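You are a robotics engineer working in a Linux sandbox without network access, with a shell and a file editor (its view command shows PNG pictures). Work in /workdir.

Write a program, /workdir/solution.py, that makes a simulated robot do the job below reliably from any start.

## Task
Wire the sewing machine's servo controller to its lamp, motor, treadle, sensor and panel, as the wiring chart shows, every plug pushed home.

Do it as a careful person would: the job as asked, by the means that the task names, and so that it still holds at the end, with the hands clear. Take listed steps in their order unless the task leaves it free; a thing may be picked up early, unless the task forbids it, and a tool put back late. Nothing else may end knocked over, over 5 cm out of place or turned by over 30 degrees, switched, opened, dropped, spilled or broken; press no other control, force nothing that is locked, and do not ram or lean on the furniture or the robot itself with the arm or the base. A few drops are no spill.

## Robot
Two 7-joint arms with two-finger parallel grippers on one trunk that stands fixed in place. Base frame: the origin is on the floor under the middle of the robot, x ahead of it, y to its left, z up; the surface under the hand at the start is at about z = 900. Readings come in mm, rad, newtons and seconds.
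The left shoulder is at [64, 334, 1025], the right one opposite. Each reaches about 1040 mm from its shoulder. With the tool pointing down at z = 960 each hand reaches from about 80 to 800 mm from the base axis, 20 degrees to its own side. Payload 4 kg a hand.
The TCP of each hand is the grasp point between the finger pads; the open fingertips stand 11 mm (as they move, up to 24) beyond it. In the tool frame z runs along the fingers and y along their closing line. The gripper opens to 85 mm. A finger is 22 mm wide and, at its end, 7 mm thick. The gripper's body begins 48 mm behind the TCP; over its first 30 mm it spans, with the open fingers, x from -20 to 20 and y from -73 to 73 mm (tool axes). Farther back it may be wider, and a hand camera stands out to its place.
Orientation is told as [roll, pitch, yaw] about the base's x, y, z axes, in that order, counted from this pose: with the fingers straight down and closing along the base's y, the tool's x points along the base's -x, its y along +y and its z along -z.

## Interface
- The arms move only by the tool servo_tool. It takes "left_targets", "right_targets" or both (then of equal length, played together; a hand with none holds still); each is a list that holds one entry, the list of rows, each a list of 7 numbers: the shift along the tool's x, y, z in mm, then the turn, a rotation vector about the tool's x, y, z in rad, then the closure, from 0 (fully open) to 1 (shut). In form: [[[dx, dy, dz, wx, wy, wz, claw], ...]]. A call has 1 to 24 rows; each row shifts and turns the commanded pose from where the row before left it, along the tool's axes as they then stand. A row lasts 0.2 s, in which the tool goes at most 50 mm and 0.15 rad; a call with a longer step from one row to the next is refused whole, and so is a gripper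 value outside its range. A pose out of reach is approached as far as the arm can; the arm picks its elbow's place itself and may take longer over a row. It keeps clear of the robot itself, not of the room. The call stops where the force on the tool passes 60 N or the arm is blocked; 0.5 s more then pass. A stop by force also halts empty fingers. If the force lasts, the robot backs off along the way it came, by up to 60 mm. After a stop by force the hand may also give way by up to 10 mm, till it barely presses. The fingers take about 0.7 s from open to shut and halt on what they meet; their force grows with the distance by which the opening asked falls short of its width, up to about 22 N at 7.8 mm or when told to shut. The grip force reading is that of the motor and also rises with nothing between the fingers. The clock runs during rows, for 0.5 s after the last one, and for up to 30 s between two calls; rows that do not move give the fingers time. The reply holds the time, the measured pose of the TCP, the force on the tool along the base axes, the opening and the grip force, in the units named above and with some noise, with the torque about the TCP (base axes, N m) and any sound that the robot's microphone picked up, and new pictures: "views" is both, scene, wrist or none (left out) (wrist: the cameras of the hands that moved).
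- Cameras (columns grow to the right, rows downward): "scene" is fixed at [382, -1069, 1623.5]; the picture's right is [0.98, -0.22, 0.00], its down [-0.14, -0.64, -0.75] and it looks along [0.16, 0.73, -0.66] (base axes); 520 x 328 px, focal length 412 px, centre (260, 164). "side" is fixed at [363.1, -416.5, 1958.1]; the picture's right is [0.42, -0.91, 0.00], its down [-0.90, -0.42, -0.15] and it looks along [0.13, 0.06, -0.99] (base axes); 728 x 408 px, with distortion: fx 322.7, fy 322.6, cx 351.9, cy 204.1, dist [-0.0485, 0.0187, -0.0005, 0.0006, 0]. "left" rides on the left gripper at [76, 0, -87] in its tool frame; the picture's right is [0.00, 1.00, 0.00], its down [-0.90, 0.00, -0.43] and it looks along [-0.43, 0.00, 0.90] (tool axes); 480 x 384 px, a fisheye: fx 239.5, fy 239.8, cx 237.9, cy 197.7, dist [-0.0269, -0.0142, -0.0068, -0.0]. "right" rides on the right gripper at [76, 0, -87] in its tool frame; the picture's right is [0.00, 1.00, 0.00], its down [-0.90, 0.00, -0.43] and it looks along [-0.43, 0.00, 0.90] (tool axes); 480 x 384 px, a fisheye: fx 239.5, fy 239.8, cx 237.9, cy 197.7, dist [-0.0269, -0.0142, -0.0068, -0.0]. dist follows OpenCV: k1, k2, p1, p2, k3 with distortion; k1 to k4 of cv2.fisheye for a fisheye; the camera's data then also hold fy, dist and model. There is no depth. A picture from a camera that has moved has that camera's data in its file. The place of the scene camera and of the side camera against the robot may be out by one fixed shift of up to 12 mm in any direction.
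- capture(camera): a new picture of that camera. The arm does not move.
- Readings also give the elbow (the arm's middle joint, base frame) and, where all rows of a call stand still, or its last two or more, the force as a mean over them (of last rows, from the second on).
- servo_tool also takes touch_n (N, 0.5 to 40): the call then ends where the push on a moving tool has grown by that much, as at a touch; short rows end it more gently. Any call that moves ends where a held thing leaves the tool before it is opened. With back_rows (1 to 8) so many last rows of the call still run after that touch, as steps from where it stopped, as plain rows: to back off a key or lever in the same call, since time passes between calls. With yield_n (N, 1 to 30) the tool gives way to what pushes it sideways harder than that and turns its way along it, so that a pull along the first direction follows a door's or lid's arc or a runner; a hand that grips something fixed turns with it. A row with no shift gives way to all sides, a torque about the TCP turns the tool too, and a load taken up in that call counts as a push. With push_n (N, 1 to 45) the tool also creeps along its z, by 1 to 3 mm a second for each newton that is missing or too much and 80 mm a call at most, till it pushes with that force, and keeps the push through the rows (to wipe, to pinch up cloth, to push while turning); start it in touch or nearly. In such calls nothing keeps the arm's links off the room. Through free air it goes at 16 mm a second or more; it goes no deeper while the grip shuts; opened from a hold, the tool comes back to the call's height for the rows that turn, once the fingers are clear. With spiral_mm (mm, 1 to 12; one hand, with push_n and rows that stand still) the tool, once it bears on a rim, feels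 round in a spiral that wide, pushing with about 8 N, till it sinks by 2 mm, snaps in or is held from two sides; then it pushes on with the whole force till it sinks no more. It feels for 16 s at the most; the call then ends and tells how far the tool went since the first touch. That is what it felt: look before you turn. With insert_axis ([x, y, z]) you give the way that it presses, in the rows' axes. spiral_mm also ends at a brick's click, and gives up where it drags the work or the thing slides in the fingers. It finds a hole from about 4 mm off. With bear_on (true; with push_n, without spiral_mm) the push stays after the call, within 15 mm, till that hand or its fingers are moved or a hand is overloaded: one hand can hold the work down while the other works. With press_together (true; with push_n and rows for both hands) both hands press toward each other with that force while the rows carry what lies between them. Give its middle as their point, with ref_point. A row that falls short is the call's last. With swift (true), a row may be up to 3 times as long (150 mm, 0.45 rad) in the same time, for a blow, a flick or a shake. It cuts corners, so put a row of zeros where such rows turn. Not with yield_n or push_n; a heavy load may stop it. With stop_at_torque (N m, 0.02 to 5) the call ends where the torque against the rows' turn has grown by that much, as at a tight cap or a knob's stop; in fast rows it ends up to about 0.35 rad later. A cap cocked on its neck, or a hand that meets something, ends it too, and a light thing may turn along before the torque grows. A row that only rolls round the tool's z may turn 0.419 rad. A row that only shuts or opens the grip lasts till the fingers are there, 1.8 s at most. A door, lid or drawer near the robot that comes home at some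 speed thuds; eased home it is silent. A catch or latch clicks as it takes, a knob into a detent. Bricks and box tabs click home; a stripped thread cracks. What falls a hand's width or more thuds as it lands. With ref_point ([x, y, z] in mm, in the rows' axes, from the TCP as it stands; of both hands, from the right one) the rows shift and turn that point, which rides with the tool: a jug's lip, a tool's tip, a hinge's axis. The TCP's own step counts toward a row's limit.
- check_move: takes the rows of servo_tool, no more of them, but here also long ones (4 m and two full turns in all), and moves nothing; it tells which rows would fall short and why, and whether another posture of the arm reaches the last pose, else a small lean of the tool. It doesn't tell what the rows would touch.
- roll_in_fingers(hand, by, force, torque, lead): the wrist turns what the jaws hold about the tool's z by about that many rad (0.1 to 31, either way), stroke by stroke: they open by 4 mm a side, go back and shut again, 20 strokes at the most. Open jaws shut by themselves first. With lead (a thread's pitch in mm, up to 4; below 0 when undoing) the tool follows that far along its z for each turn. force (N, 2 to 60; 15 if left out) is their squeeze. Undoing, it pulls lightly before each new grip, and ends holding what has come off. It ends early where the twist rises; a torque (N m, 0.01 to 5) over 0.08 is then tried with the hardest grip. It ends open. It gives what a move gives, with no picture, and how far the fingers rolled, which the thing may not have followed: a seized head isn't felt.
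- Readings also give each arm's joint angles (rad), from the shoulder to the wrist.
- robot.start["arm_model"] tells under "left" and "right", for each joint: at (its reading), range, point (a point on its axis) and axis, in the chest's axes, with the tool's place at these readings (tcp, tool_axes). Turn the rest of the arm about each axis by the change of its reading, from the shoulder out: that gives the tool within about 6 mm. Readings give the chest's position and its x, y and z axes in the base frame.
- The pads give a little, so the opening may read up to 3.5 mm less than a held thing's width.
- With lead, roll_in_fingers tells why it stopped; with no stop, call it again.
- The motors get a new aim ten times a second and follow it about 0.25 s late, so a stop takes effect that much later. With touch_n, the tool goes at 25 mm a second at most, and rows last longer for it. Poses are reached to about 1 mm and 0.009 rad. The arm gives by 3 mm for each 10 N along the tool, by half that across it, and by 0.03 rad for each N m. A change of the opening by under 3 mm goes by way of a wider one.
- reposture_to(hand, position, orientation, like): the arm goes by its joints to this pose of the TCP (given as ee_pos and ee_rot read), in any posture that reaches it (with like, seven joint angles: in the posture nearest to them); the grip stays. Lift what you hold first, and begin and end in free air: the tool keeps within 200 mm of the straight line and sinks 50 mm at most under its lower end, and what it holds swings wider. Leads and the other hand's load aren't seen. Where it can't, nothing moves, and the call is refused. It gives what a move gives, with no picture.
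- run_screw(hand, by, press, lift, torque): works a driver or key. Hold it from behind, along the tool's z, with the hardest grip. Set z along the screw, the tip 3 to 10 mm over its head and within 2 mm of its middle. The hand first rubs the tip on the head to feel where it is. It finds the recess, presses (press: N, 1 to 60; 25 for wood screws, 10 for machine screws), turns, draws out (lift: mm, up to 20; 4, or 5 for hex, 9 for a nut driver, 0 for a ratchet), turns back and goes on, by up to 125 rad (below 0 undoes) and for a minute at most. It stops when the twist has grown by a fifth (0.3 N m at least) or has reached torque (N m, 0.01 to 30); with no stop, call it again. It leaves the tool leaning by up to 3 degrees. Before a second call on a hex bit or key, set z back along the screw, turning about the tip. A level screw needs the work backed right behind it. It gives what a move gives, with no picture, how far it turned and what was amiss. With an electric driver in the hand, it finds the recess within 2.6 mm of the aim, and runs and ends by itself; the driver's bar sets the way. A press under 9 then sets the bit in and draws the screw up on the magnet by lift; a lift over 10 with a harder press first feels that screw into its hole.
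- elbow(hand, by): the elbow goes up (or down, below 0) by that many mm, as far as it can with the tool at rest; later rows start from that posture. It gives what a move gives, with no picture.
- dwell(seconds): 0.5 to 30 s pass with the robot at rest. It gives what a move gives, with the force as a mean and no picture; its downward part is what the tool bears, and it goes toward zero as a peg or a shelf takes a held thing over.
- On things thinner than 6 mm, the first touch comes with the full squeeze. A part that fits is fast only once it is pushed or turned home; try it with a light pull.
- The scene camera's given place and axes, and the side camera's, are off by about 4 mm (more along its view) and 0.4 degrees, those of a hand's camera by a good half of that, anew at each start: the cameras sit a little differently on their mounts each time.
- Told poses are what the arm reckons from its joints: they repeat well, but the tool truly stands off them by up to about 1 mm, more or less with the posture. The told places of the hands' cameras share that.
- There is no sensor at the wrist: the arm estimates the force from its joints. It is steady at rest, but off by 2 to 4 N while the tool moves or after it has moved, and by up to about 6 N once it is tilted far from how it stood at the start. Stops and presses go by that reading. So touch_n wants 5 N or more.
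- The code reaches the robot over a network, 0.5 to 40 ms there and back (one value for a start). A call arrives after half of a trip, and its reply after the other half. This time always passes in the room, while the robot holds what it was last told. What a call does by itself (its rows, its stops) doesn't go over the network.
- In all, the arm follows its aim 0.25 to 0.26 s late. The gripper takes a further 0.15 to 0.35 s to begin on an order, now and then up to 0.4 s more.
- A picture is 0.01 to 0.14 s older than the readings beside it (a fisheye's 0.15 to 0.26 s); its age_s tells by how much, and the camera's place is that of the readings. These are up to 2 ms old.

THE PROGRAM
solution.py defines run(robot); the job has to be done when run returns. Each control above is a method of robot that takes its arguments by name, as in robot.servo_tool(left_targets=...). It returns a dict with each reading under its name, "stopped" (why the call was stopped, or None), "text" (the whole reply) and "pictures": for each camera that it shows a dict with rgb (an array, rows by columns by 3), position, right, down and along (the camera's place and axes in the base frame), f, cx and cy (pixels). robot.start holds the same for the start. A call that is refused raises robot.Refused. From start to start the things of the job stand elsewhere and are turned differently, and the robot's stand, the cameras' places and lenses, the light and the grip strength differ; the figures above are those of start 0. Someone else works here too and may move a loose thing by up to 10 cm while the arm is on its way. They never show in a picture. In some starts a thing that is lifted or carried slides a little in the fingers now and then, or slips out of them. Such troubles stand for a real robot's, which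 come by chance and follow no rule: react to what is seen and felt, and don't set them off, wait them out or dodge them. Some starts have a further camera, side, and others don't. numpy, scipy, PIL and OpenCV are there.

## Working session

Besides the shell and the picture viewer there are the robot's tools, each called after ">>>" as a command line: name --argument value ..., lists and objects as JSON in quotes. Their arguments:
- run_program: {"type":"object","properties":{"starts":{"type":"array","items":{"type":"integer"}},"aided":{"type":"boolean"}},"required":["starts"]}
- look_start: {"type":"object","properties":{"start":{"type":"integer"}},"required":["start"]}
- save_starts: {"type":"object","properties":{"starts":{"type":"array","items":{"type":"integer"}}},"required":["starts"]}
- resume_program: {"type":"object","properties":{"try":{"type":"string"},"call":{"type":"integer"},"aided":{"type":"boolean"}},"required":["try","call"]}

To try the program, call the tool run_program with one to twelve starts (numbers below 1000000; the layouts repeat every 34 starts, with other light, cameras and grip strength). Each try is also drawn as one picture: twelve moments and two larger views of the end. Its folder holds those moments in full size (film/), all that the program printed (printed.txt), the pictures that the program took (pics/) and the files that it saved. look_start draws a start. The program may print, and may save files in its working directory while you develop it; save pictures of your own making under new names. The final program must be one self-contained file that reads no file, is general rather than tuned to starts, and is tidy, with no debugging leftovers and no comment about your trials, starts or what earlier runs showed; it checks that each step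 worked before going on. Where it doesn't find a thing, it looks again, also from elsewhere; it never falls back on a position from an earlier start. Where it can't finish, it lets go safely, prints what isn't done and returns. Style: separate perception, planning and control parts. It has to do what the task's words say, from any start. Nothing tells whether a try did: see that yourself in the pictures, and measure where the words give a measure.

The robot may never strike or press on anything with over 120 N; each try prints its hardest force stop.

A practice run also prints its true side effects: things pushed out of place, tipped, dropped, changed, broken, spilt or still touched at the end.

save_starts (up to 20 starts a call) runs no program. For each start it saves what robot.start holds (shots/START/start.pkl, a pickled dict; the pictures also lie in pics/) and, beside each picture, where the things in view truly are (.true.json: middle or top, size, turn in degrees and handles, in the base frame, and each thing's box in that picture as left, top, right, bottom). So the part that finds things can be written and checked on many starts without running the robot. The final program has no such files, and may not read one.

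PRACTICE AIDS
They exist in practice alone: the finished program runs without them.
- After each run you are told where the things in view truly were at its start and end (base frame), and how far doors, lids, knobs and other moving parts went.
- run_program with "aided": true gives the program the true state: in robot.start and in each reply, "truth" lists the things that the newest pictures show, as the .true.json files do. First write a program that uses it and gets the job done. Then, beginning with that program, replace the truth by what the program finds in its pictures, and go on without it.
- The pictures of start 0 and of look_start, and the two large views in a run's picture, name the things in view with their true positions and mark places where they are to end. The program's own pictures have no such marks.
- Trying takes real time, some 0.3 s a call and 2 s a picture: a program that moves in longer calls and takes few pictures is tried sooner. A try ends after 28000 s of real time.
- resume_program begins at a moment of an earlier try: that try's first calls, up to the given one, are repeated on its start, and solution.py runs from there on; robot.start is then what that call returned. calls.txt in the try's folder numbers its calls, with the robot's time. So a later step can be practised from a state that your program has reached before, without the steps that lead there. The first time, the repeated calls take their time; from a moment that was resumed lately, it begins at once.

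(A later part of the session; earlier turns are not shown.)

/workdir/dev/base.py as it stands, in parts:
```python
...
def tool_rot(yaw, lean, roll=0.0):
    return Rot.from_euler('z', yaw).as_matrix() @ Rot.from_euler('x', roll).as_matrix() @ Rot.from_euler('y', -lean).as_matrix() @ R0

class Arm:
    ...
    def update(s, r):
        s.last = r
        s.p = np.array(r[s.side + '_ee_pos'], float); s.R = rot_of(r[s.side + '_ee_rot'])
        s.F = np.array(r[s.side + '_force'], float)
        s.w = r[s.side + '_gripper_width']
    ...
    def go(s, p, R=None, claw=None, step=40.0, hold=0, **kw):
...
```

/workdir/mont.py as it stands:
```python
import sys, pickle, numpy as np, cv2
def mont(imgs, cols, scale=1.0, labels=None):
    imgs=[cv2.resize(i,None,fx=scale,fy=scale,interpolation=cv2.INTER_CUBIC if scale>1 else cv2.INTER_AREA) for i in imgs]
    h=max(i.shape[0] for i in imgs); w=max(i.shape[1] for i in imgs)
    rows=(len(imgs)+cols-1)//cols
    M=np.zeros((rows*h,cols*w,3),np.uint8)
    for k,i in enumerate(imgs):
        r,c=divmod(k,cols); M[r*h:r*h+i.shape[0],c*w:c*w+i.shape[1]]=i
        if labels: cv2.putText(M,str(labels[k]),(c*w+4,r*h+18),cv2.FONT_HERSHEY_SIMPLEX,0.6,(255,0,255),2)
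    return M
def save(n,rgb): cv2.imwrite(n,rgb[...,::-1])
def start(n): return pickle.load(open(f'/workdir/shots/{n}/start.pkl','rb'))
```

View /workdir/v/a.png

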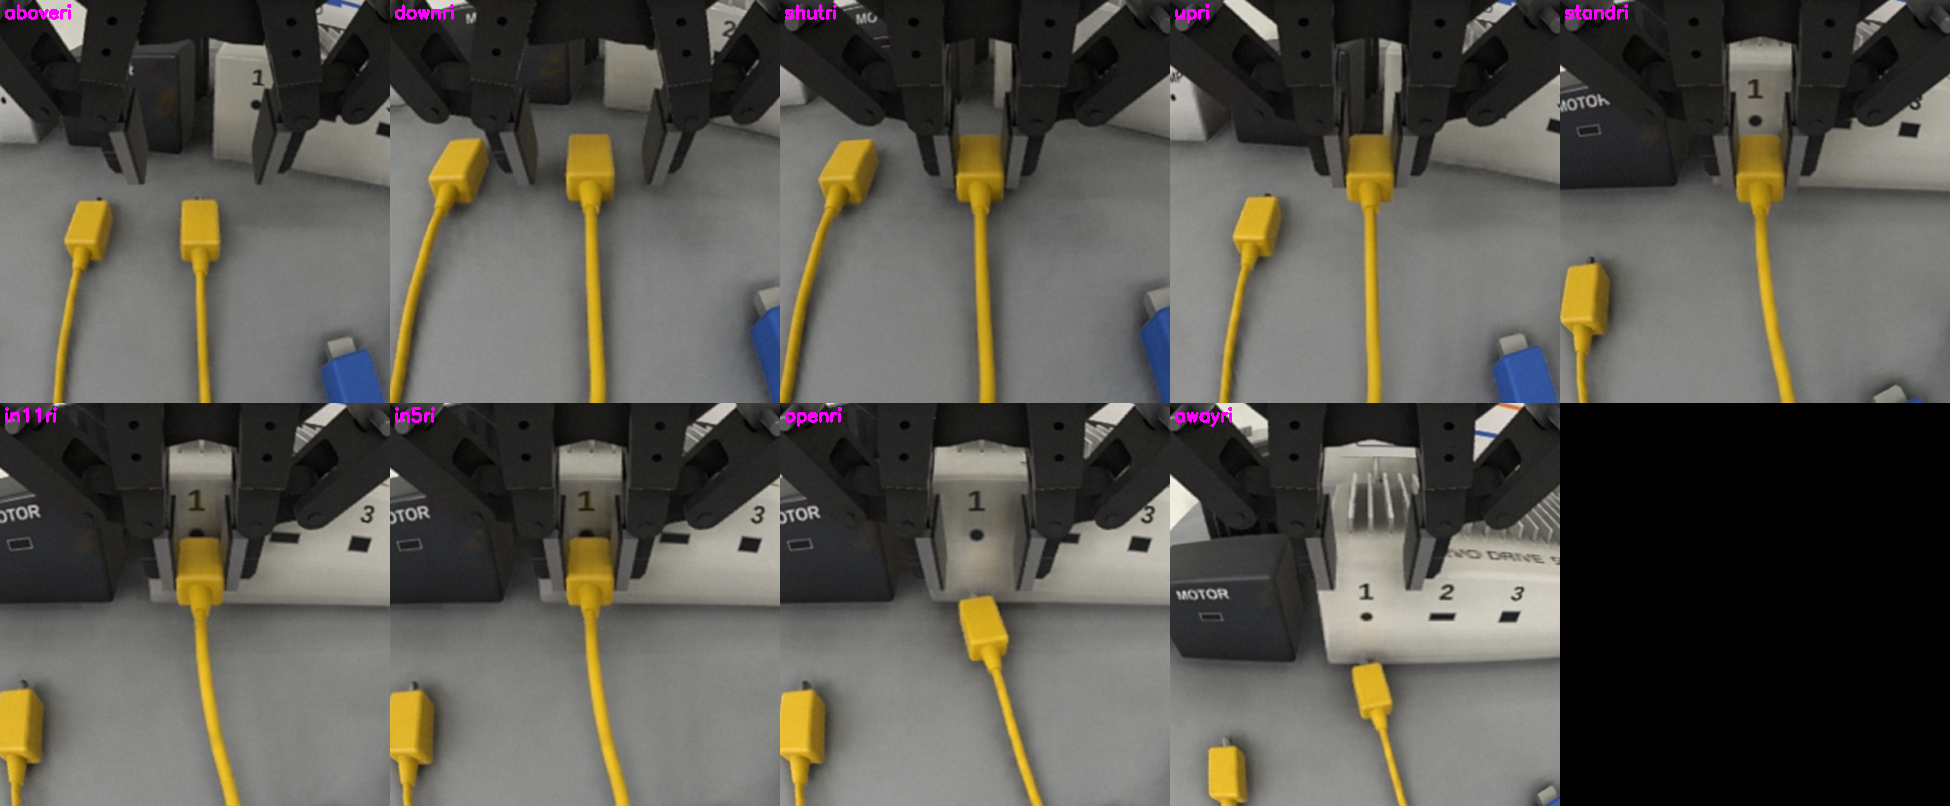

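```bash
cd /workdir; python3 -c "
from mont import *
S=pickle.load(open('runs/004_start0/survey.pkl','rb'))
D={s[0]:s for s in S}
ims=[cv2.resize(D[n][1]['rgb'][::-1,::-1][105:205,200:290],None,fx=7,fy=7,interpolation=cv2.INTER_NEAREST) for n in ('downri','standri','in11ri')]
save('v/a.png',mont(ims,3))
im=D['downri'][1]['rgb'][::-1,::-1]
print(im[140,220:232]); print(im[118:130,243])
"
python3 -c "
from mont import *
ims=[start(n)['pictures']['right']['rgb'][::-1,::-1] for n in range(0,36,1)]
save('v/b.png',mont(ims,6,0.66,list(range(36))))
"
```

```text
[[ 78  78  74]
 [ 81  79  77]
 [ 80  79  75]
 [ 78  78  74]
 [ 77  74  67]
 [ 86  78  60]
 [114  98  58]
 [152 127  61]
 [173 140  52]
 [173 139  37]
 [171 137  32]
 [172 138  32]]
[[ 86  86  81]
 [ 86  87  83]
 [ 86  86  83]
 [ 84  83  75]
 [ 95  87  65]
 [130 111  65]
 [149 120  53]
 [154 123  40]
 [155 124  34]
 [154 121  32]
 [156 122  33]
 [159 125  35]]
```

View /workdir/v/a.png

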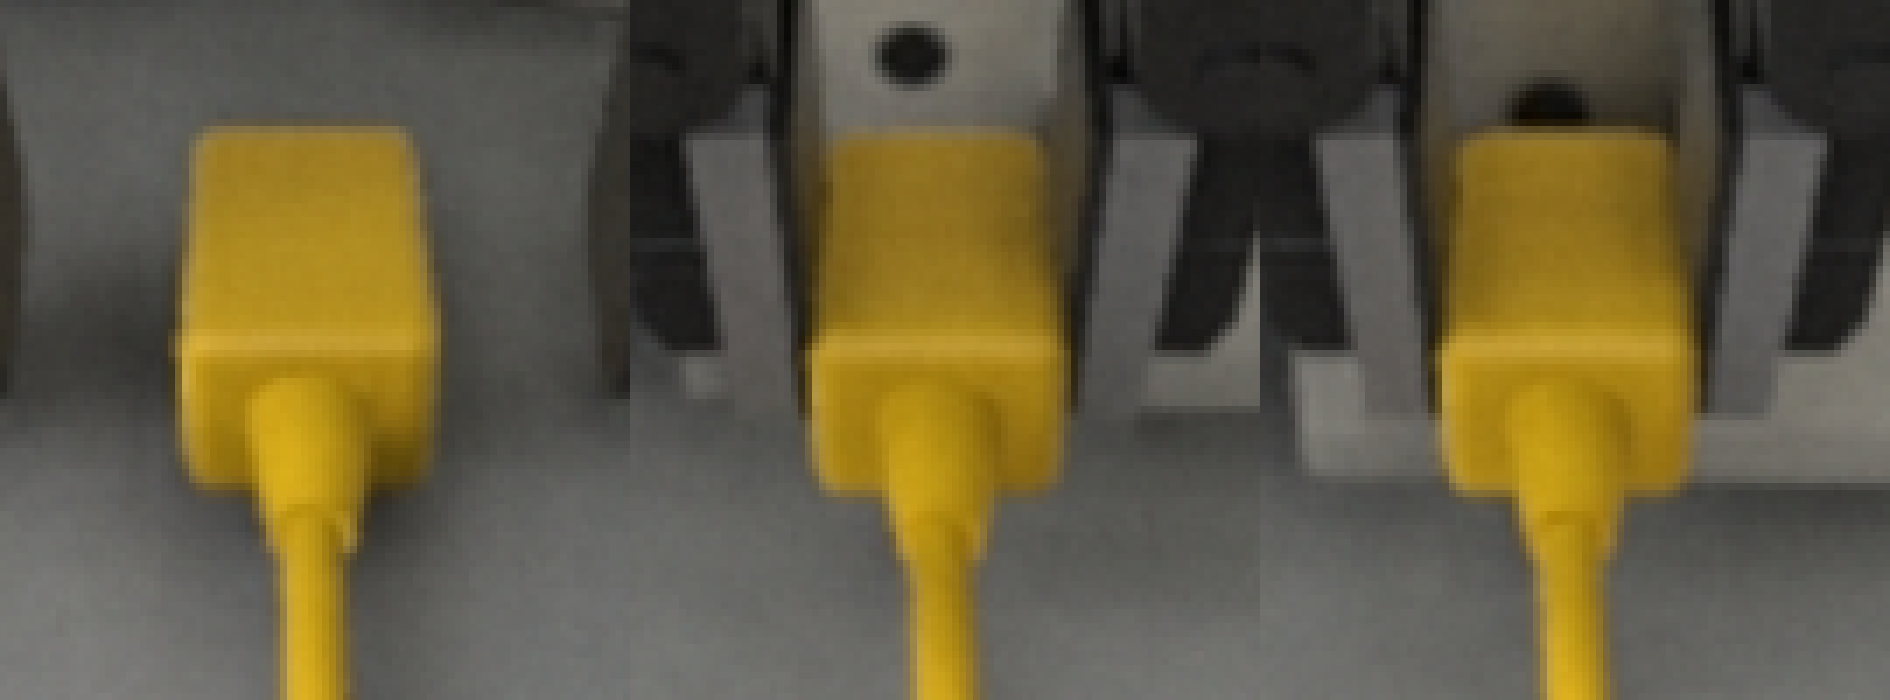

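View /workdir/v/b.png

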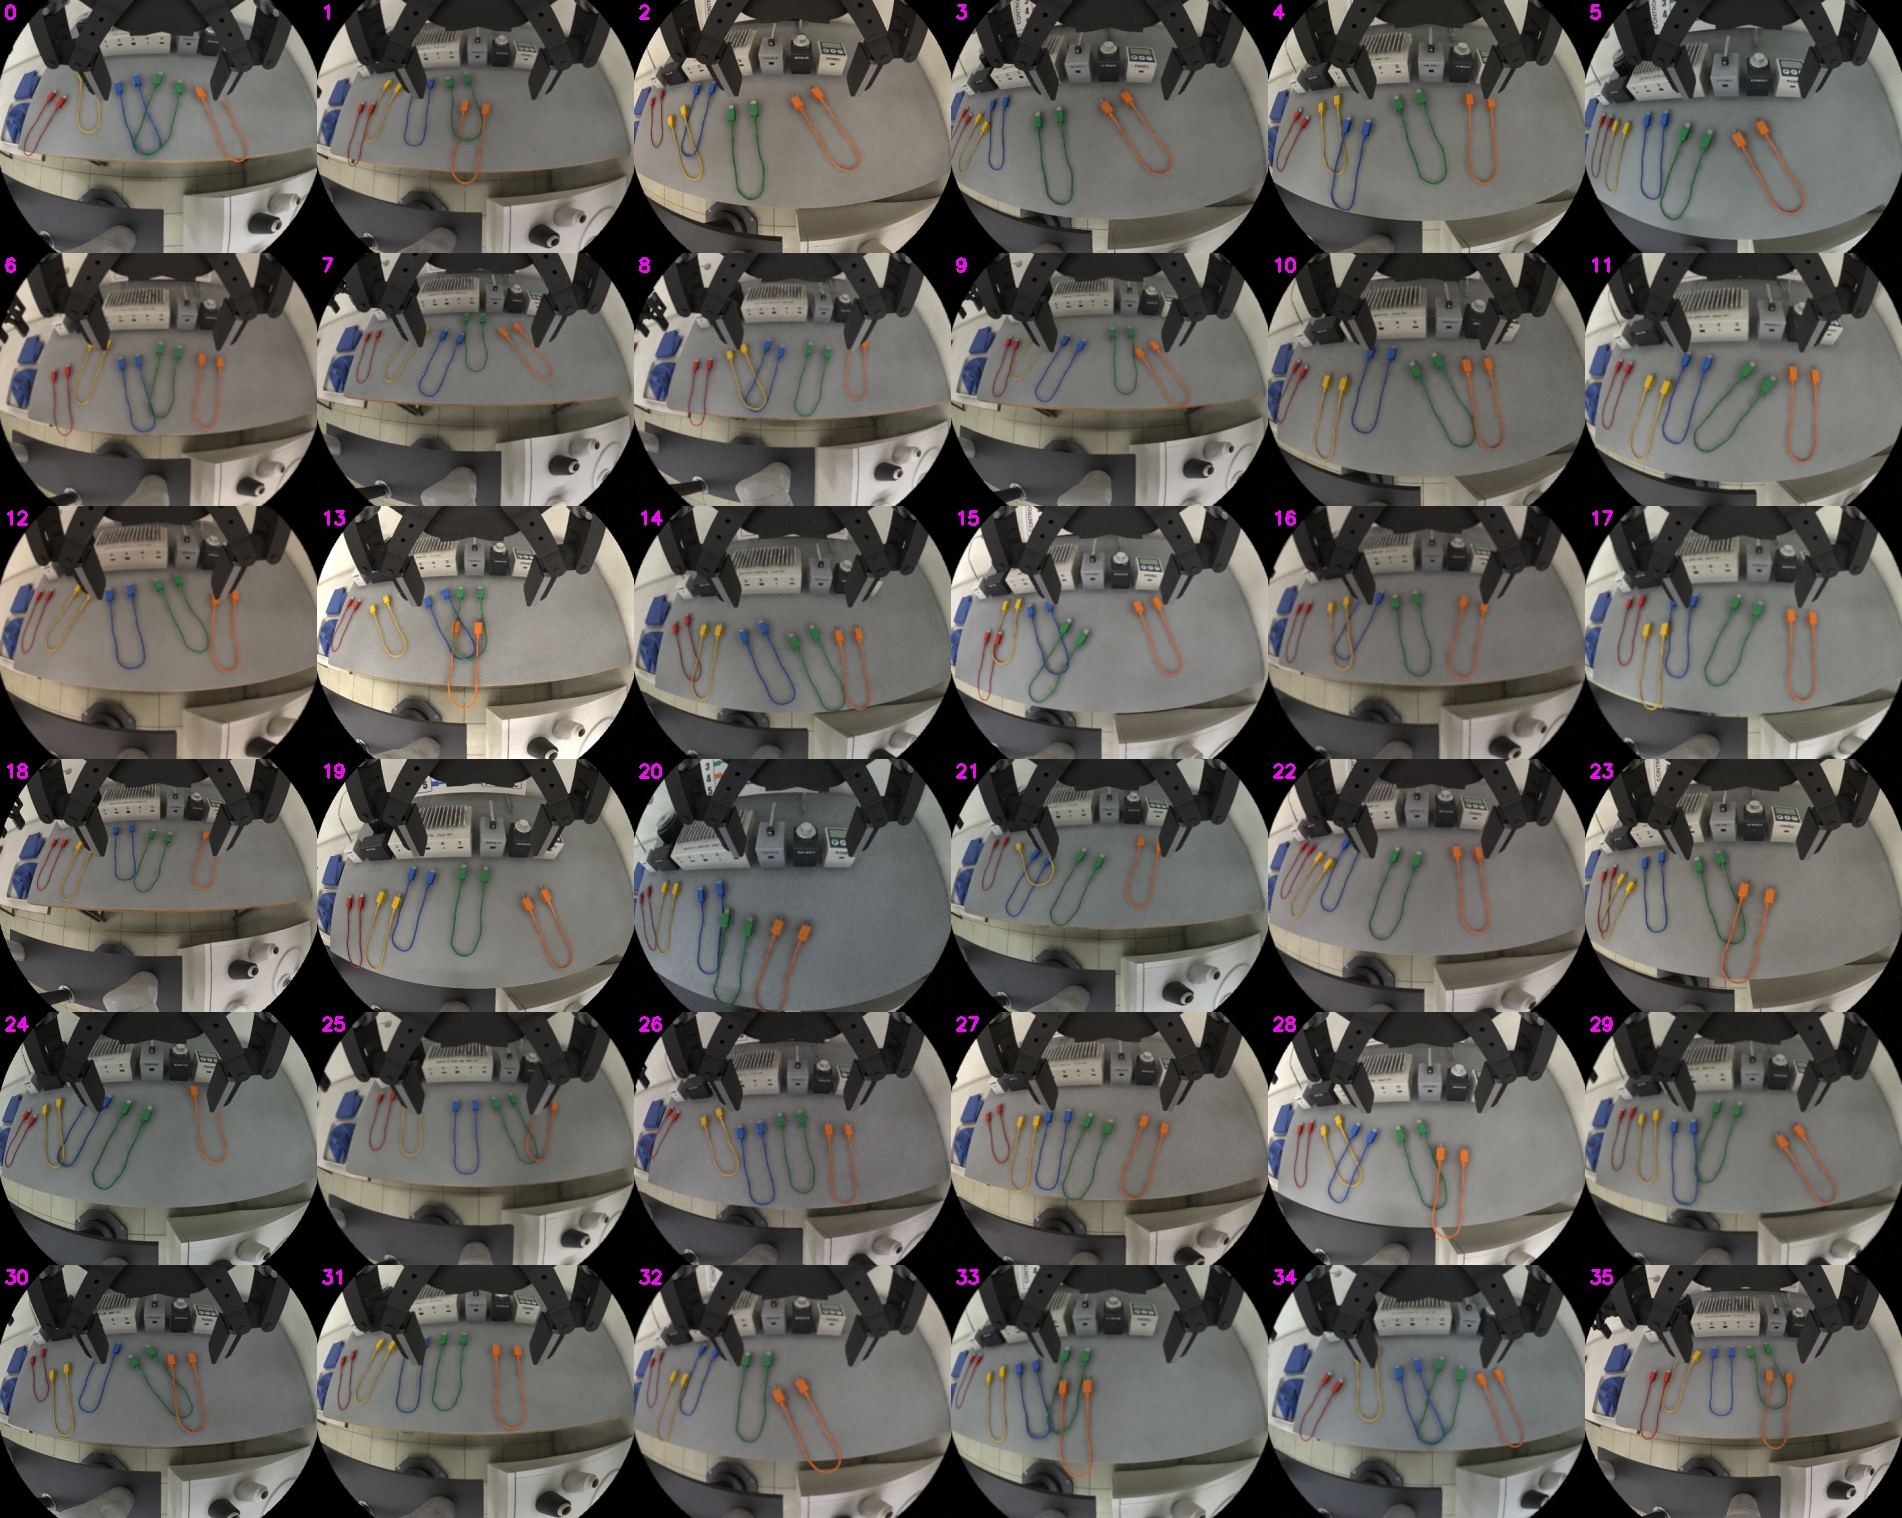

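```bash
cd /workdir; cat runs/004_start0/calls.txt | head -16 | tr '\n' ';'; cat dev/base.py > solution.py; cat >> solution.py <<'E'

def run(robot):
    np.set_printoptions(precision=2, suppress=True)
    a = Arm(robot, 'right'); a.claw = 1.0
    out = []
    lean = math.radians(20)
    def tcp(G, R): return np.array(G, float) - 21 * R[:, 2]
    S = np.array([645.5, -278.2, 945.3]); R = tool_rot(0, lean)
    home = S - [16.5, 0, 0]
    def extra():
        known = ('clock', 'left_', 'right_', 'chest', 'right joints')
        for ln in a.last['text'].split('\n'):
            if not ln.startswith(known): print('     >>', ln)
    for dy, dz in [(-3,0),(-2,0),(-1.5,0),(-1,0),(-.5,0),(0,0),(.5,0),(1,0),(1.5,0),(2,0),(0,-2),(0,-1.5),(0,-1),(0,-.5),(0,.5),(0,1),(0,1.5),(0,2)]:
        o = np.array([0, dy, dz])
        a.go(tcp(home + o - [14, 0, 0], R), R, step=10, hold=2); extra()
        p0 = a.p - tcp(home, R); F0 = a.F.copy()
        a.go(tcp(home + o - [5, 0, 0], R), R, step=2, hold=2); extra()
        print((dy, dz), 'before', p0, 'after', a.p - tcp(home, R), 'F', np.array(a.last['right_mean force']), a.last['right_ee_rot'])
        a.go(tcp(home + o - [14, 0, 0], R), R, step=5); extra()
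E
```

```text
1 2.3 s servo_tool;2 5.0 s servo_tool;3 6.3 s servo_tool;4 6.3 s capture;5 7.9 s servo_tool;6 7.9 s capture;7 9.8 s servo_tool;8 9.9 s capture;9 9.9 s capture;10 11.4 s servo_tool;11 11.5 s capture;12 13.0 s servo_tool;13 13.1 s capture;14 13.1 s capture;15 14.6 s servo_tool;16 15.8 s servo_tool;
```

>>> resume_program --try "004_start0" --call 12

```text
start 0: the program ran to its end; ended at 85 s after 54 calls; force stops 0; side effects: yellow lead b is still touched; picture: runs/005_start0/film.png
truly, at the start (base frame, mm): yellow lead middle [444.0, -254.0, 903.0]; yellow plug middle [555.0, -199.0, 908.0], turned -78.0 degrees; yellow plug middle [568.0, -257.0, 908.0], turned -78.0 degrees; red lead middle [357.0, -71.0, 903.0]; red plug middle [479.0, -98.0, 908.0], turned -116.0 degrees; red plug middle [452.0, -151.0, 908.0], turned -116.0 degrees; green lead middle [387.0, -442.0, 904.0]; green plug middle [520.0, -447.0, 908.0], turned -107.0 degrees; green plug middle [489.0, -504.0, 908.0], turned -99.0 degrees; orange lead middle [366.0, -624.0, 903.0]; orange plug middle [476.0, -560.0, 908.0], turned -73.0 degrees; orange plug middle [493.0, -617.0, 908.0], turned -73.0 degrees; blue lead middle [389.0, -401.0, 904.0]; blue plug middle [491.0, -337.0, 908.0], turned -72.0 degrees; blue plug middle [516.0, -388.0, 908.0], turned -74.0 degrees; cone of thread middle [100.0, -720.0, 908.0], turned -90.0 degrees
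truly, at the end (base frame, mm): yellow lead middle [477.0, -279.0, 913.0]; yellow plug middle [556.0, -198.0, 908.0], turned -76.0 degrees; yellow plug middle [616.0, -278.0, 948.0], turned -90.0 degrees; red lead middle [357.0, -71.0, 903.0]; red plug middle [479.0, -98.0, 908.0], turned -116.0 degrees; red plug middle [452.0, -151.0, 908.0], turned -116.0 degrees; green lead middle [387.0, -442.0, 904.0]; green plug middle [520.0, -447.0, 908.0], turned -107.0 degrees; green plug middle [489.0, -504.0, 908.0], turned -99.0 degrees; orange lead middle [366.0, -624.0, 903.0]; orange plug middle [476.0, -560.0, 908.0], turned -73.0 degrees; orange plug middle [493.0, -617.0, 908.0], turned -73.0 degrees; blue lead middle [389.0, -401.0, 904.0]; blue plug middle [491.0, -337.0, 908.0], turned -72.0 degrees; blue plug middle [516.0, -388.0, 908.0], turned -74.0 degrees; blue team shorts middle [463.0, 291.0, 765.0], its own corners (two of the hem, then the upper outer ends) [[467.0, 274.0, 745.0], [459.0, 349.0, 745.0], [456.0, 311.0, 754.0], [505.0, 359.0, 745.0]], the middle of its top edge [481.0, 416.0, 749.0], 34% lying open
(-3, 0) before [-14.02  -2.4   -0.43] after [-9.12 -2.1   0.37] F [-10.09  -0.27   3.57] [0.005, -0.341, -0.002]
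(-2, 0) before [-13.82  -2.3   -0.03] after [-9.42 -1.6   0.47] F [-9.67  1.28  3.83] [0.005, -0.339, -0.002]
(-1.5, 0) before [-13.82  -1.4    0.17] after [-8.62 -0.8   0.97] F [-8.11  1.44  4.34] [0.007, -0.343, -0.002]
(-1, 0) before [-13.42  -1.1   -0.33] after [-8.82 -0.3   0.77] F [-7.27 -0.34  3.99] [0.005, -0.342, -0.002]
(-0.5, 0) before [-13.32  -0.4   -0.43] after [-8.52 -0.1   1.17] F [-7.17  0.8   2.87] [0.005, -0.342, -0.002]
(0, 0) before [-13.12  -0.4   -0.03] after [-6.82 -0.2   1.27] F [-5.13 -1.11  2.3 ] [0.004, -0.349, -0.003]
(0.5, 0) before [-13.42   0.4   -0.03] after [-6.32  0.    1.17] F [-2.81 -0.83  2.85] [0.004, -0.347, -0.004]
(1, 0) before [-12.92   1.2    0.27] after [-6.52  0.2   1.17] F [-6.05 -2.09  2.81] [0.004, -0.348, -0.005]
(1.5, 0) before [-13.52   1.3   -0.43] after [-6.32  0.2   1.07] F [-4.56 -2.51  0.43] [0.004, -0.346, -0.005]
(2, 0) before [-13.32   2.     0.47] after [-6.32  0.4   0.97] F [-5.62 -2.9   0.68] [0.002, -0.344, -0.007]
(0, -2) before [-13.22  -0.2   -2.03] after [-8.72  0.3  -0.63] F [-9.73 -0.98  4.68] [0.005, -0.342, -0.002]
(0, -1.5) before [-13.02   0.2   -1.63] after [-6.42  0.2  -0.43] F [-4.91 -1.8   2.74] [0.005, -0.349, -0.004]
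(0, -1) before [-12.72   0.7   -0.73] after [-6.42  0.2  -0.13] F [-4.84 -0.86  0.97] [0.004, -0.347, -0.004]
(0, -0.5) before [-12.52   0.4    0.47] after [-6.42  0.2  -0.13] F [-4.92 -0.84  1.59] [0.004, -0.345, -0.004]
(0, 0.5) before [-12.52   0.5    0.67] after [-6.22  0.3   0.27] F [-6.16 -1.81 -0.61] [0.003, -0.344, -0.003]
(0, 1) before [-12.32   0.4    1.97] after [-6.42  0.2   1.07] F [-3.73 -1.4  -1.57] [0.003, -0.344, -0.004]
(0, 1.5) before [-12.82   0.2    1.47] after [-5.82  0.4   1.77] F [-5.52 -0.45 -0.64] [0.004, -0.344, -0.004]
(0, 2) before [-12.02   0.     2.27] after [-6.02  0.2   2.17] F [-4.52  0.04  0.66] [0.003, -0.344, -0.003]
```

```bash
cd /workdir; cat dev/base.py > solution.py; cat >> solution.py <<'E'

def run(robot):
    np.set_printoptions(precision=2, suppress=True)
    a = Arm(robot, 'right'); a.claw = 1.0
    out = []
    lean = math.radians(20)
    def tcp(G, R): return np.array(G, float) - 21 * R[:, 2]
    S = np.array([645.5, -278.0, 945.9]); R = tool_rot(0, lean)
    home = S - [16.5, 0, 0]
    def extra():
        known = ('clock', 'left_', 'right_', 'chest', 'right joints')
        for ln in a.last['text'].split('\n'):
            if not ln.startswith(known): print('     >>', ln)
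    def rep(k):
        print(k, a.p - tcp(home, R), 'F', np.array(a.last.get('right_mean force', a.F)), a.last['right_ee_rot'], a.last['stopped']); extra()
    def shot(name, cams=('right',)):
        for c in cams:
            r = robot.capture(camera=c); p = r['pictures'][c]
            out.append((name + c[:2], p, a.p.copy(), a.R.copy(), r.get('truth')))
            print([(t['centre'], t['yaw'], t['tilt']) for t in r['truth'] if t['name'] == 'yellow plug'])
    a.go(tcp(home - [14, 0, 0], R), R, step=10, hold=2); rep('pre')
    for k in range(3):
        a.cp, a.cR = a.p.copy(), a.R.copy()
        a.go(tcp(home - [14, 0, 0], R), R, step=10, hold=2); rep('pre')
    a.cp, a.cR = a.p.copy(), a.R.copy()
    for k in (-10, -8, -6, -4, -2, 0, 2, 4, 6, 8, 10, 5, 2, 0, -1, -2, -3, -4, 0, 4, 8, 1):
        a.go(tcp(home + [k, 0, 0], R), R, step=2, hold=2); rep(k)
    shot('in')
    a.go(a.cp, R, claw=0.65, hold=3); rep('open'); shot('open')
    a.go(a.cp + [-5, 0, 50], R, hold=2); shot('away', ('right', 'scene', 'side'))
    print(list(a.last.keys()))
    pickle.dump(out, open('survey.pkl', 'wb'))
E
```

```text
(no output)
```

>>> resume_program --try "004_start0" --call 12 --aided true

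```text
start 0: the program ran to its end; ended at 49 s after 33 calls; force stops 0; side effects: none; picture: runs/006_start0/film.png
truly, at the start (base frame, mm): yellow lead middle [444.0, -254.0, 903.0]; yellow plug middle [555.0, -199.0, 908.0], turned -78.0 degrees; yellow plug middle [568.0, -257.0, 908.0], turned -78.0 degrees; red lead middle [357.0, -71.0, 903.0]; red plug middle [479.0, -98.0, 908.0], turned -116.0 degrees; red plug middle [452.0, -151.0, 908.0], turned -116.0 degrees; green lead middle [387.0, -442.0, 904.0]; green plug middle [520.0, -447.0, 908.0], turned -107.0 degrees; green plug middle [489.0, -504.0, 908.0], turned -99.0 degrees; orange lead middle [366.0, -624.0, 903.0]; orange plug middle [476.0, -560.0, 908.0], turned -73.0 degrees; orange plug middle [493.0, -617.0, 908.0], turned -73.0 degrees; blue lead middle [389.0, -401.0, 904.0]; blue plug middle [491.0, -337.0, 908.0], turned -72.0 degrees; blue plug middle [516.0, -388.0, 908.0], turned -74.0 degrees; cone of thread middle [100.0, -720.0, 908.0], turned -90.0 degrees
truly, at the end (base frame, mm): yellow lead middle [483.0, -277.0, 914.0]; yellow plug middle [555.0, -198.0, 908.0], turned -78.0 degrees; yellow plug middle [628.0, -278.0, 947.0], turned -90.0 degrees; red lead middle [357.0, -71.0, 903.0]; red plug middle [479.0, -98.0, 908.0], turned -116.0 degrees; red plug middle [452.0, -151.0, 908.0], turned -116.0 degrees; green lead middle [387.0, -442.0, 904.0]; green plug middle [520.0, -447.0, 908.0], turned -107.0 degrees; green plug middle [489.0, -504.0, 908.0], turned -99.0 degrees; orange lead middle [366.0, -624.0, 903.0]; orange plug middle [476.0, -560.0, 908.0], turned -73.0 degrees; orange plug middle [493.0, -617.0, 908.0], turned -73.0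 degrees; blue lead middle [389.0, -401.0, 904.0]; blue plug middle [491.0, -337.0, 908.0], turned -72.0 degrees; blue plug middle [516.0, -388.0, 908.0], turned -74.0 degrees; blue team shorts middle [463.0, 291.0, 765.0], its own corners (two of the hem, then the upper outer ends) [[467.0, 274.0, 745.0], [459.0, 349.0, 745.0], [456.0, 311.0, 754.0], [505.0, 359.0, 745.0]], the middle of its top edge [481.0, 416.0, 749.0], 34% lying open
] [0.002, -0.357, -0.002] None
-10 [-10.12   0.2   -0.03] F [1.05 0.92 1.26] [0.003, -0.349, -0.002] None
-8 [-8.92 -0.1   0.47] F [-1.67  0.85  1.72] [0.0, -0.346, 0.002] None
-6 [-7.52  0.    1.07] F [-3.82  0.18  2.08] [0.0, -0.346, 0.001] None
-4 [-6.32 -0.2   1.27] F [-5.54 -0.08  2.41] [0.0, -0.346, 0.001] None
-2 [-5.32 -0.2   1.27] F [-8.95 -0.67  3.17] [0.0, -0.342, 0.0] None
0 [-4.32 -0.1   1.57] F [-10.49   0.96   3.68] [0.0, -0.34, 0.001] None
2 [-1.12 -0.2   1.47] F [-7.17 -1.08  2.04] [0.0, -0.342, 0.0] None
     >> heard: snap
4 [-0.52 -0.1   1.67] F [-10.13  -1.08   2.97] [0.0, -0.339, 0.0] None
6 [-0.42 -0.1   1.77] F [-14.05  -2.68   4.69] [0.0, -0.335, -0.002] None
8 [-0.32 -0.1   1.87] F [-18.74  -2.52   7.55] [0.0, -0.331, 0.0] None
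10 [-0.02  0.    1.87] F [-22.53  -2.28   8.44] [0.0, -0.326, -0.002] None
5 [-0.32 -0.1   1.57] F [-12.49   0.57   4.89] [0.0, -0.335, 0.0] None
2 [-0.42  0.    1.47] F [-5.61 -0.22  1.81] [0.0, -0.342, 0.0] None
0 [-0.62 -0.1   1.37] F [-1.13  1.5   0.98] [0.0, -0.347, 0.0] None
-1 [-0.62 -0.1   1.27] F [-0.01  1.35  1.46] [0.0, -0.347, 0.0] None
-2 [-0.72  0.    1.27] F [4.23 0.91 1.26] [0.0, -0.351, 0.0] None
-3 [-0.82  0.    1.17] F [6.96 0.76 0.81] [-0.002, -0.353, 0.0] None
-4 [-0.92  0.    0.97] F [8.65 0.08 0.87] [-0.002, -0.356, 0.0] None
0 [-0.82 -0.1   1.17] F [0.91 1.17 3.98] [0.0, -0.349, 0.002] None
4 [-0.52 -0.1   1.37] F [-6.24  0.65  6.8 ] [0.0, -0.34, 0.0] None
8 [-0.22 -0.1   1.67] F [-15.52  -1.31   9.68] [0.0, -0.333, 0.0] None
1 [-0.52 -0.1   1.37] F [-1.88 -1.38  4.45] [0.0, -0.344, 0.0] None
[([555.0, -198.0, 908.0], -78.0, 90), ([628.0, -278.0, 947.0], -90.0, 91)]
open [-0.52 -0.2   1.37] F [ 1.47 -0.43 -0.4 ] [0.0, -0.344, 0.0] None
[([555.0, -198.0, 908.0], -78.0, 90), ([628.0, -278.0, 947.0], -90.0, 91)]
[([555.0, -198.0, 908.0], -78.0, 90), ([628.0, -278.0, 947.0], -90.0, 91)]
[([555.0, -198.0, 908.0], -78.0, 90), ([628.0, -278.0, 947.0], -90.0, 91)]
[([555.0, -198.0, 908.0], -78.0, 90), ([628.0, -278.0, 947.0], -90.0, 91)]
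['stopped', 'text', 'clock', 'left_ee_pos', 'left_ee_rot', 'left_force', 'left_mean force', 'left_wrist_torque', 'left_gripper_width', 'left_grip_force', 'left_joint angles', 'left_elbow', 'right_ee_pos', 'right_ee_rot', 'right_force', 'right_mean force', 'right_wrist_torque', 'right_gripper_width', 'right_grip_force', 'right_joint angles', 'right_elbow', "right joints allow a turn about the tool's z of", 'chest position', 'chest axes', 'truth', 'pictures']
```

```bash
cd /workdir; cat dev/base.py > solution.py; cat >> solution.py <<'E'

def run(robot):
    np.set_printoptions(precision=2, suppress=True)
    a = Arm(robot, 'right'); l = Arm(robot, 'left')
    out = []
    l.go([380, 250, 1220])
    def shot(name):
        r = robot.capture(camera='right'); a.update(r)
        out.append((name, r['pictures']['right'], a.p.copy(), a.R.copy(), r.get('truth')))
        print(name, a.p - a.cp, a.last['right_ee_rot'], a.last['right_joint angles'], a.last['stopped'], a.F)
    rad = math.radians
    a.go([420, -320, 1150], tool_rot(0, rad(20)), hold=2); shot('first')
    a.go([450, -320, 1180], tool_rot(0, rad(65)), hold=2); shot('chart')
    X, Y = ROW[int(round(robot.start['left_ee_pos'][1]))]
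    for name, d, u, z, yaw, lean in [('a', 170, 0, 1100, 0, 20), ('b', 170, 220, 1100, 0, 20), ('c', 70, 260, 1000, 0, 20), ('d', 70, 170, 1000, 0, 20),
            ('d2', 80, 200, 1000, -35, 20), ('e', 70, 60, 1000, 0, 20), ('f', 70, -40, 1000, 0, 20), ('f2', 80, -100, 1000, 35, 20), ('f3', 90, -40, 1020, 0, 40),
            ('f4', 70, -40, 1030, 0, 0), ('g', 70, -200, 1000, 0, 20), ('h', 70, -300, 1000, 0, 20), ('i', 170, -220, 1100, 0, 20)]:
        a.go([X - d, Y + u, z], tool_rot(rad(yaw), rad(lean)), hold=2); shot(name)
    pickle.dump(out, open('survey.pkl', 'wb'))
ROW = {-52: (645, -369), -36: (560, -335), -8: (550, -270), -16: (660, -285)}
E
python3 -c "
from mont import *
for n in (0,4,20,21): print(start(n)['left_ee_pos'])"
```

```text
[457.2, -51.9, 1156.0]
[374.0, -35.6, 1229.8]
[459.7, -8.0, 1156.6]
[459.1, -15.9, 1156.1]
```

>>> run_program --starts '[0,4,20,21]' --aided true

```text
start 0: the program crashed; ended at 5 s after 3 calls; force stops 0; side effects: none; picture: runs/007_start0/film.png
truly, at the start (base frame, mm): yellow lead middle [444.0, -254.0, 903.0]; yellow plug middle [555.0, -199.0, 908.0], turned -78.0 degrees; yellow plug middle [568.0, -257.0, 908.0], turned -78.0 degrees; red lead middle [357.0, -71.0, 903.0]; red plug middle [479.0, -98.0, 908.0], turned -116.0 degrees; red plug middle [452.0, -151.0, 908.0], turned -116.0 degrees; green lead middle [387.0, -442.0, 904.0]; green plug middle [520.0, -447.0, 908.0], turned -107.0 degrees; green plug middle [489.0, -504.0, 908.0], turned -99.0 degrees; orange lead middle [366.0, -624.0, 903.0]; orange plug middle [476.0, -560.0, 908.0], turned -73.0 degrees; orange plug middle [493.0, -617.0, 908.0], turned -73.0 degrees; blue lead middle [389.0, -401.0, 904.0];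 blue plug middle [491.0, -337.0, 908.0], turned -72.0 degrees; blue plug middle [516.0, -388.0, 908.0], turned -74.0 degrees; cone of thread middle [100.0, -720.0, 908.0], turned -90.0 degrees
truly, at the end (base frame, mm): yellow lead middle [444.0, -254.0, 903.0]; yellow plug middle [555.0, -199.0, 908.0], turned -78.0 degrees; yellow plug middle [568.0, -257.0, 908.0], turned -78.0 degrees; red lead middle [357.0, -71.0, 903.0]; red plug middle [479.0, -98.0, 908.0], turned -116.0 degrees; red plug middle [452.0, -151.0, 908.0], turned -116.0 degrees; green lead middle [387.0, -442.0, 904.0]; green plug middle [520.0, -447.0, 908.0], turned -107.0 degrees; green plug middle [489.0, -504.0, 908.0], turned -99.0 degrees; orange lead middle [366.0, -624.0, 903.0]; orange plug middle [476.0, -560.0, 908.0], turned -73.0 degrees; orange plug middle [493.0, -617.0, 908.0], turned -73.0 degrees; blue lead middle [389.0, -401.0, 904.0]; blue plug middle [491.0, -337.0, 908.0], turned -72.0 degrees; blue plug middle [516.0, -388.0, 908.0], turned -74.0 degrees
Traceback (most recent call last):
  File "solution.py", line 57, in run
    a.go([420, -320, 1150], tool_rot(0, rad(20)), hold=2); shot('first')
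                                                           ~~~~^^^^^^^^^
  File "solution.py", line 53, in shot
    r = robot.capture(camera='right'); a.update(r)
                                       ~~~~~~~~^^^
  File "solution.py", line 20, in update
    s.p = np.array(r[s.side + '_ee_pos'], float); s.R = rot_of(r[s.side + '_ee_rot'])
                   ~^^^^^^^^^^^^^^^^^^^^
KeyError: 'right_ee_pos'

start 4: the program crashed; ended at 5 s after 3 calls; force stops 0; side effects: none; picture: runs/007_start4/film.png
truly, at the start (base frame, mm): yellow lead middle [364.0, -237.0, 903.0]; yellow plug middle [467.0, -166.0, 908.0], turned -70.0 degrees; yellow plug middle [488.0, -223.0, 908.0], turned -70.0 degrees; red lead middle [325.0, -18.0, 903.0]; red plug middle [446.0, -50.0, 908.0], turned -119.0 degrees; red plug middle [417.0, -102.0, 908.0], turned -119.0 degrees; green lead middle [361.0, -477.0, 903.0]; green plug middle [468.0, -410.0, 908.0], turned -72.0 degrees; green plug middle [487.0, -467.0, 908.0], turned -72.0 degrees; orange lead middle [358.0, -610.0, 903.0]; orange plug middle [483.0, -591.0, 908.0], turned -95.0 degrees; orange plug middle [478.0, -651.0, 908.0], turned -95.0 degrees; blue lead middle [284.0, -290.0, 904.0]; blue plug middle [408.0, -275.0, 908.0], turned -97.0 degrees; blue plug middle [400.0, -335.0, 908.0], turned -97.0 degrees
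truly, at the end (base frame, mm): yellow lead middle [364.0, -237.0, 903.0]; yellow plug middle [467.0, -166.0, 908.0], turned -70.0 degrees; yellow plug middle [488.0, -223.0, 908.0], turned -70.0 degrees; red lead middle [325.0, -18.0, 903.0]; red plug middle [446.0, -50.0, 908.0], turned -119.0 degrees; red plug middle [417.0, -102.0, 908.0], turned -119.0 degrees; green lead middle [361.0, -477.0, 903.0]; green plug middle [468.0, -410.0, 908.0], turned -72.0 degrees; green plug middle [487.0, -467.0, 908.0], turned -72.0 degrees; orange lead middle [358.0, -610.0, 903.0]; orange plug middle [483.0, -591.0, 908.0], turned -95.0 degrees; orange plug middle [478.0, -651.0, 908.0], turned -95.0 degrees; blue lead middle [284.0, -290.0, 904.0]; blue plug middle [408.0, -275.0, 908.0], turned -97.0 degrees; blue plug middle [400.0, -335.0, 908.0], turned -97.0 degrees
Traceback (most recent call last):
  File "solution.py", line 57, in run
    a.go([420, -320, 1150], tool_rot(0, rad(20)), hold=2); shot('first')
                                                           ~~~~^^^^^^^^^
  File "solution.py", line 53, in shot
    r = robot.capture(camera='right'); a.update(r)
                                       ~~~~~~~~^^^
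  File "solution.py", line 20, in update
    s.p = np.array(r[s.side + '_ee_pos'], float); s.R = rot_of(r[s.side + '_ee_rot'])
                   ~^^^^^^^^^^^^^^^^^^^^
KeyError: 'right_ee_pos'

start 20: the program crashed; ended at 6 s after 3 calls; force stops 0; side effects: none; picture: runs/007_start20/film.png
truly, at the start (base frame, mm): yellow lead middle [358.0, -114.0, 903.0]; yellow plug middle [480.0, -89.0, 908.0], turned -93.0 degrees; yellow plug middle [477.0, -149.0, 908.0], turned -93.0 degrees; red lead middle [344.0, -18.0, 903.0]; red plug middle [433.0, 68.0, 908.0], turned -60.0 degrees; red plug middle [463.0, 16.0, 908.0], turned -60.0 degrees; green lead middle [274.0, -348.0, 903.0]; green plug middle [403.0, -338.0, 908.0], turned -94.0 degrees; green plug middle [388.0, -395.0, 908.0], turned -99.0 degrees; orange lead middle [270.0, -454.0, 903.0]; orange plug middle [394.0, -461.0, 908.0], turned -108.0 degrees; orange plug middle [382.0, -517.0, 908.0], turned -113.0 degrees; blue lead middle [350.0, -295.0, 903.0]; blue plug middle [459.0, -254.0, 908.0], turned -72.0 degrees; blue plug middle [478.0, -311.0, 908.0], turned -72.0 degrees
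truly, at the end (base frame, mm): yellow lead middle [358.0, -114.0, 903.0]; yellow plug middle [480.0, -89.0, 908.0], turned -93.0 degrees; yellow plug middle [477.0, -149.0, 908.0], turned -93.0 degrees; red lead middle [344.0, -18.0, 903.0]; red plug middle [433.0, 68.0, 908.0], turned -60.0 degrees; red plug middle [463.0, 16.0, 908.0], turned -60.0 degrees; green lead middle [274.0, -348.0, 903.0]; green plug middle [403.0, -338.0, 908.0], turned -94.0 degrees; green plug middle [388.0, -395.0, 908.0], turned -99.0 degrees; orange lead middle [270.0, -454.0, 903.0]; orange plug middle [394.0, -461.0, 908.0], turned -108.0 degrees; orange plug middle [382.0, -517.0, 908.0], turned -113.0 degrees; blue lead middle [350.0, -295.0, 903.0]; blue plug middle [459.0, -254.0, 908.0], turned -72.0 degrees; blue plug middle [478.0, -311.0, 908.0], turned -72.0 degrees
Traceback (most recent call last):
  File "solution.py", line 57, in run
    a.go([420, -320, 1150], tool_rot(0, rad(20)), hold=2); shot('first')
                                                           ~~~~^^^^^^^^^
  File "solution.py", line 53, in shot
    r = robot.capture(camera='right'); a.update(r)
                                       ~~~~~~~~^^^
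  File "solution.py", line 20, in update
    s.p = np.array(r[s.side + '_ee_pos'], float); s.R = rot_of(r[s.side + '_ee_rot'])
                   ~^^^^^^^^^^^^^^^^^^^^
KeyError: 'right_ee_pos'

start 21: the program crashed; ended at 4 s after 3 calls; force stops 0; side effects: none; picture: runs/007_start21/film.png
truly, at the start (base frame, mm): yellow lead middle [476.0, -217.0, 910.0]; yellow plug middle [553.0, -120.0, 908.0], turned -55.0 degrees; yellow plug middle [588.0, -169.0, 908.0], turned -55.0 degrees; red lead middle [472.0, -4.0, 903.0]; red plug middle [592.0, 27.0, 908.0], turned -90.0 degrees; red plug middle [592.0, -33.0, 908.0], turned -90.0 degrees; green lead middle [376.0, -339.0, 903.0]; green plug middle [501.0, -358.0, 908.0], turned -113.0 degrees; green plug middle [478.0, -414.0, 908.0], turned -113.0 degrees; orange lead middle [428.0, -536.0, 903.0]; orange plug middle [555.0, -542.0, 908.0], turned -107.0 degrees; orange plug middle [537.0, -600.0, 908.0], turned -107.0 degrees; blue lead middle [390.0, -182.0, 903.0]; blue plug middle [514.0, -201.0, 908.0], turned -112.0 degrees; blue plug middle [491.0, -256.0, 908.0], turned -112.0 degrees; cone of thread middle [100.0, -620.0, 908.0], turned -90.0 degrees
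truly, at the end (base frame, mm): yellow lead middle [476.0, -217.0, 910.0]; yellow plug middle [553.0, -120.0, 908.0], turned -55.0 degrees; yellow plug middle [588.0, -169.0, 908.0], turned -55.0 degrees; red lead middle [472.0, -4.0, 903.0]; red plug middle [592.0, 27.0, 908.0], turned -90.0 degrees; red plug middle [592.0, -33.0, 908.0], turned -90.0 degrees; green lead middle [376.0, -339.0, 903.0]; green plug middle [501.0, -358.0, 908.0], turned -113.0 degrees; green plug middle [478.0, -414.0, 908.0], turned -113.0 degrees; orange lead middle [428.0, -536.0, 903.0]; orange plug middle [555.0, -542.0, 908.0], turned -107.0 degrees; orange plug middle [537.0, -600.0, 908.0], turned -107.0 degrees; blue lead middle [390.0, -182.0, 903.0]; blue plug middle [514.0, -201.0, 908.0], turned -112.0 degrees; blue plug middle [491.0, -256.0, 908.0], turned -112.0 degrees
Traceback (most recent call last):
  File "solution.py", line 57, in run
    a.go([420, -320, 1150], tool_rot(0, rad(20)), hold=2); shot('first')
                                                           ~~~~^^^^^^^^^
  File "solution.py", line 53, in shot
    r = robot.capture(camera='right'); a.update(r)
                                       ~~~~~~~~^^^
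  File "solution.py", line 20, in update
    s.p = np.array(r[s.side + '_ee_pos'], float); s.R = rot_of(r[s.side + '_ee_rot'])
                   ~^^^^^^^^^^^^^^^^^^^^
KeyError: 'right_ee_pos'
```

```bash
cd /workdir; sed -i "s/r = robot.capture(camera='right'); a.update(r)/r = robot.capture(camera='right')/" solution.py
```

```text
(no output)
```

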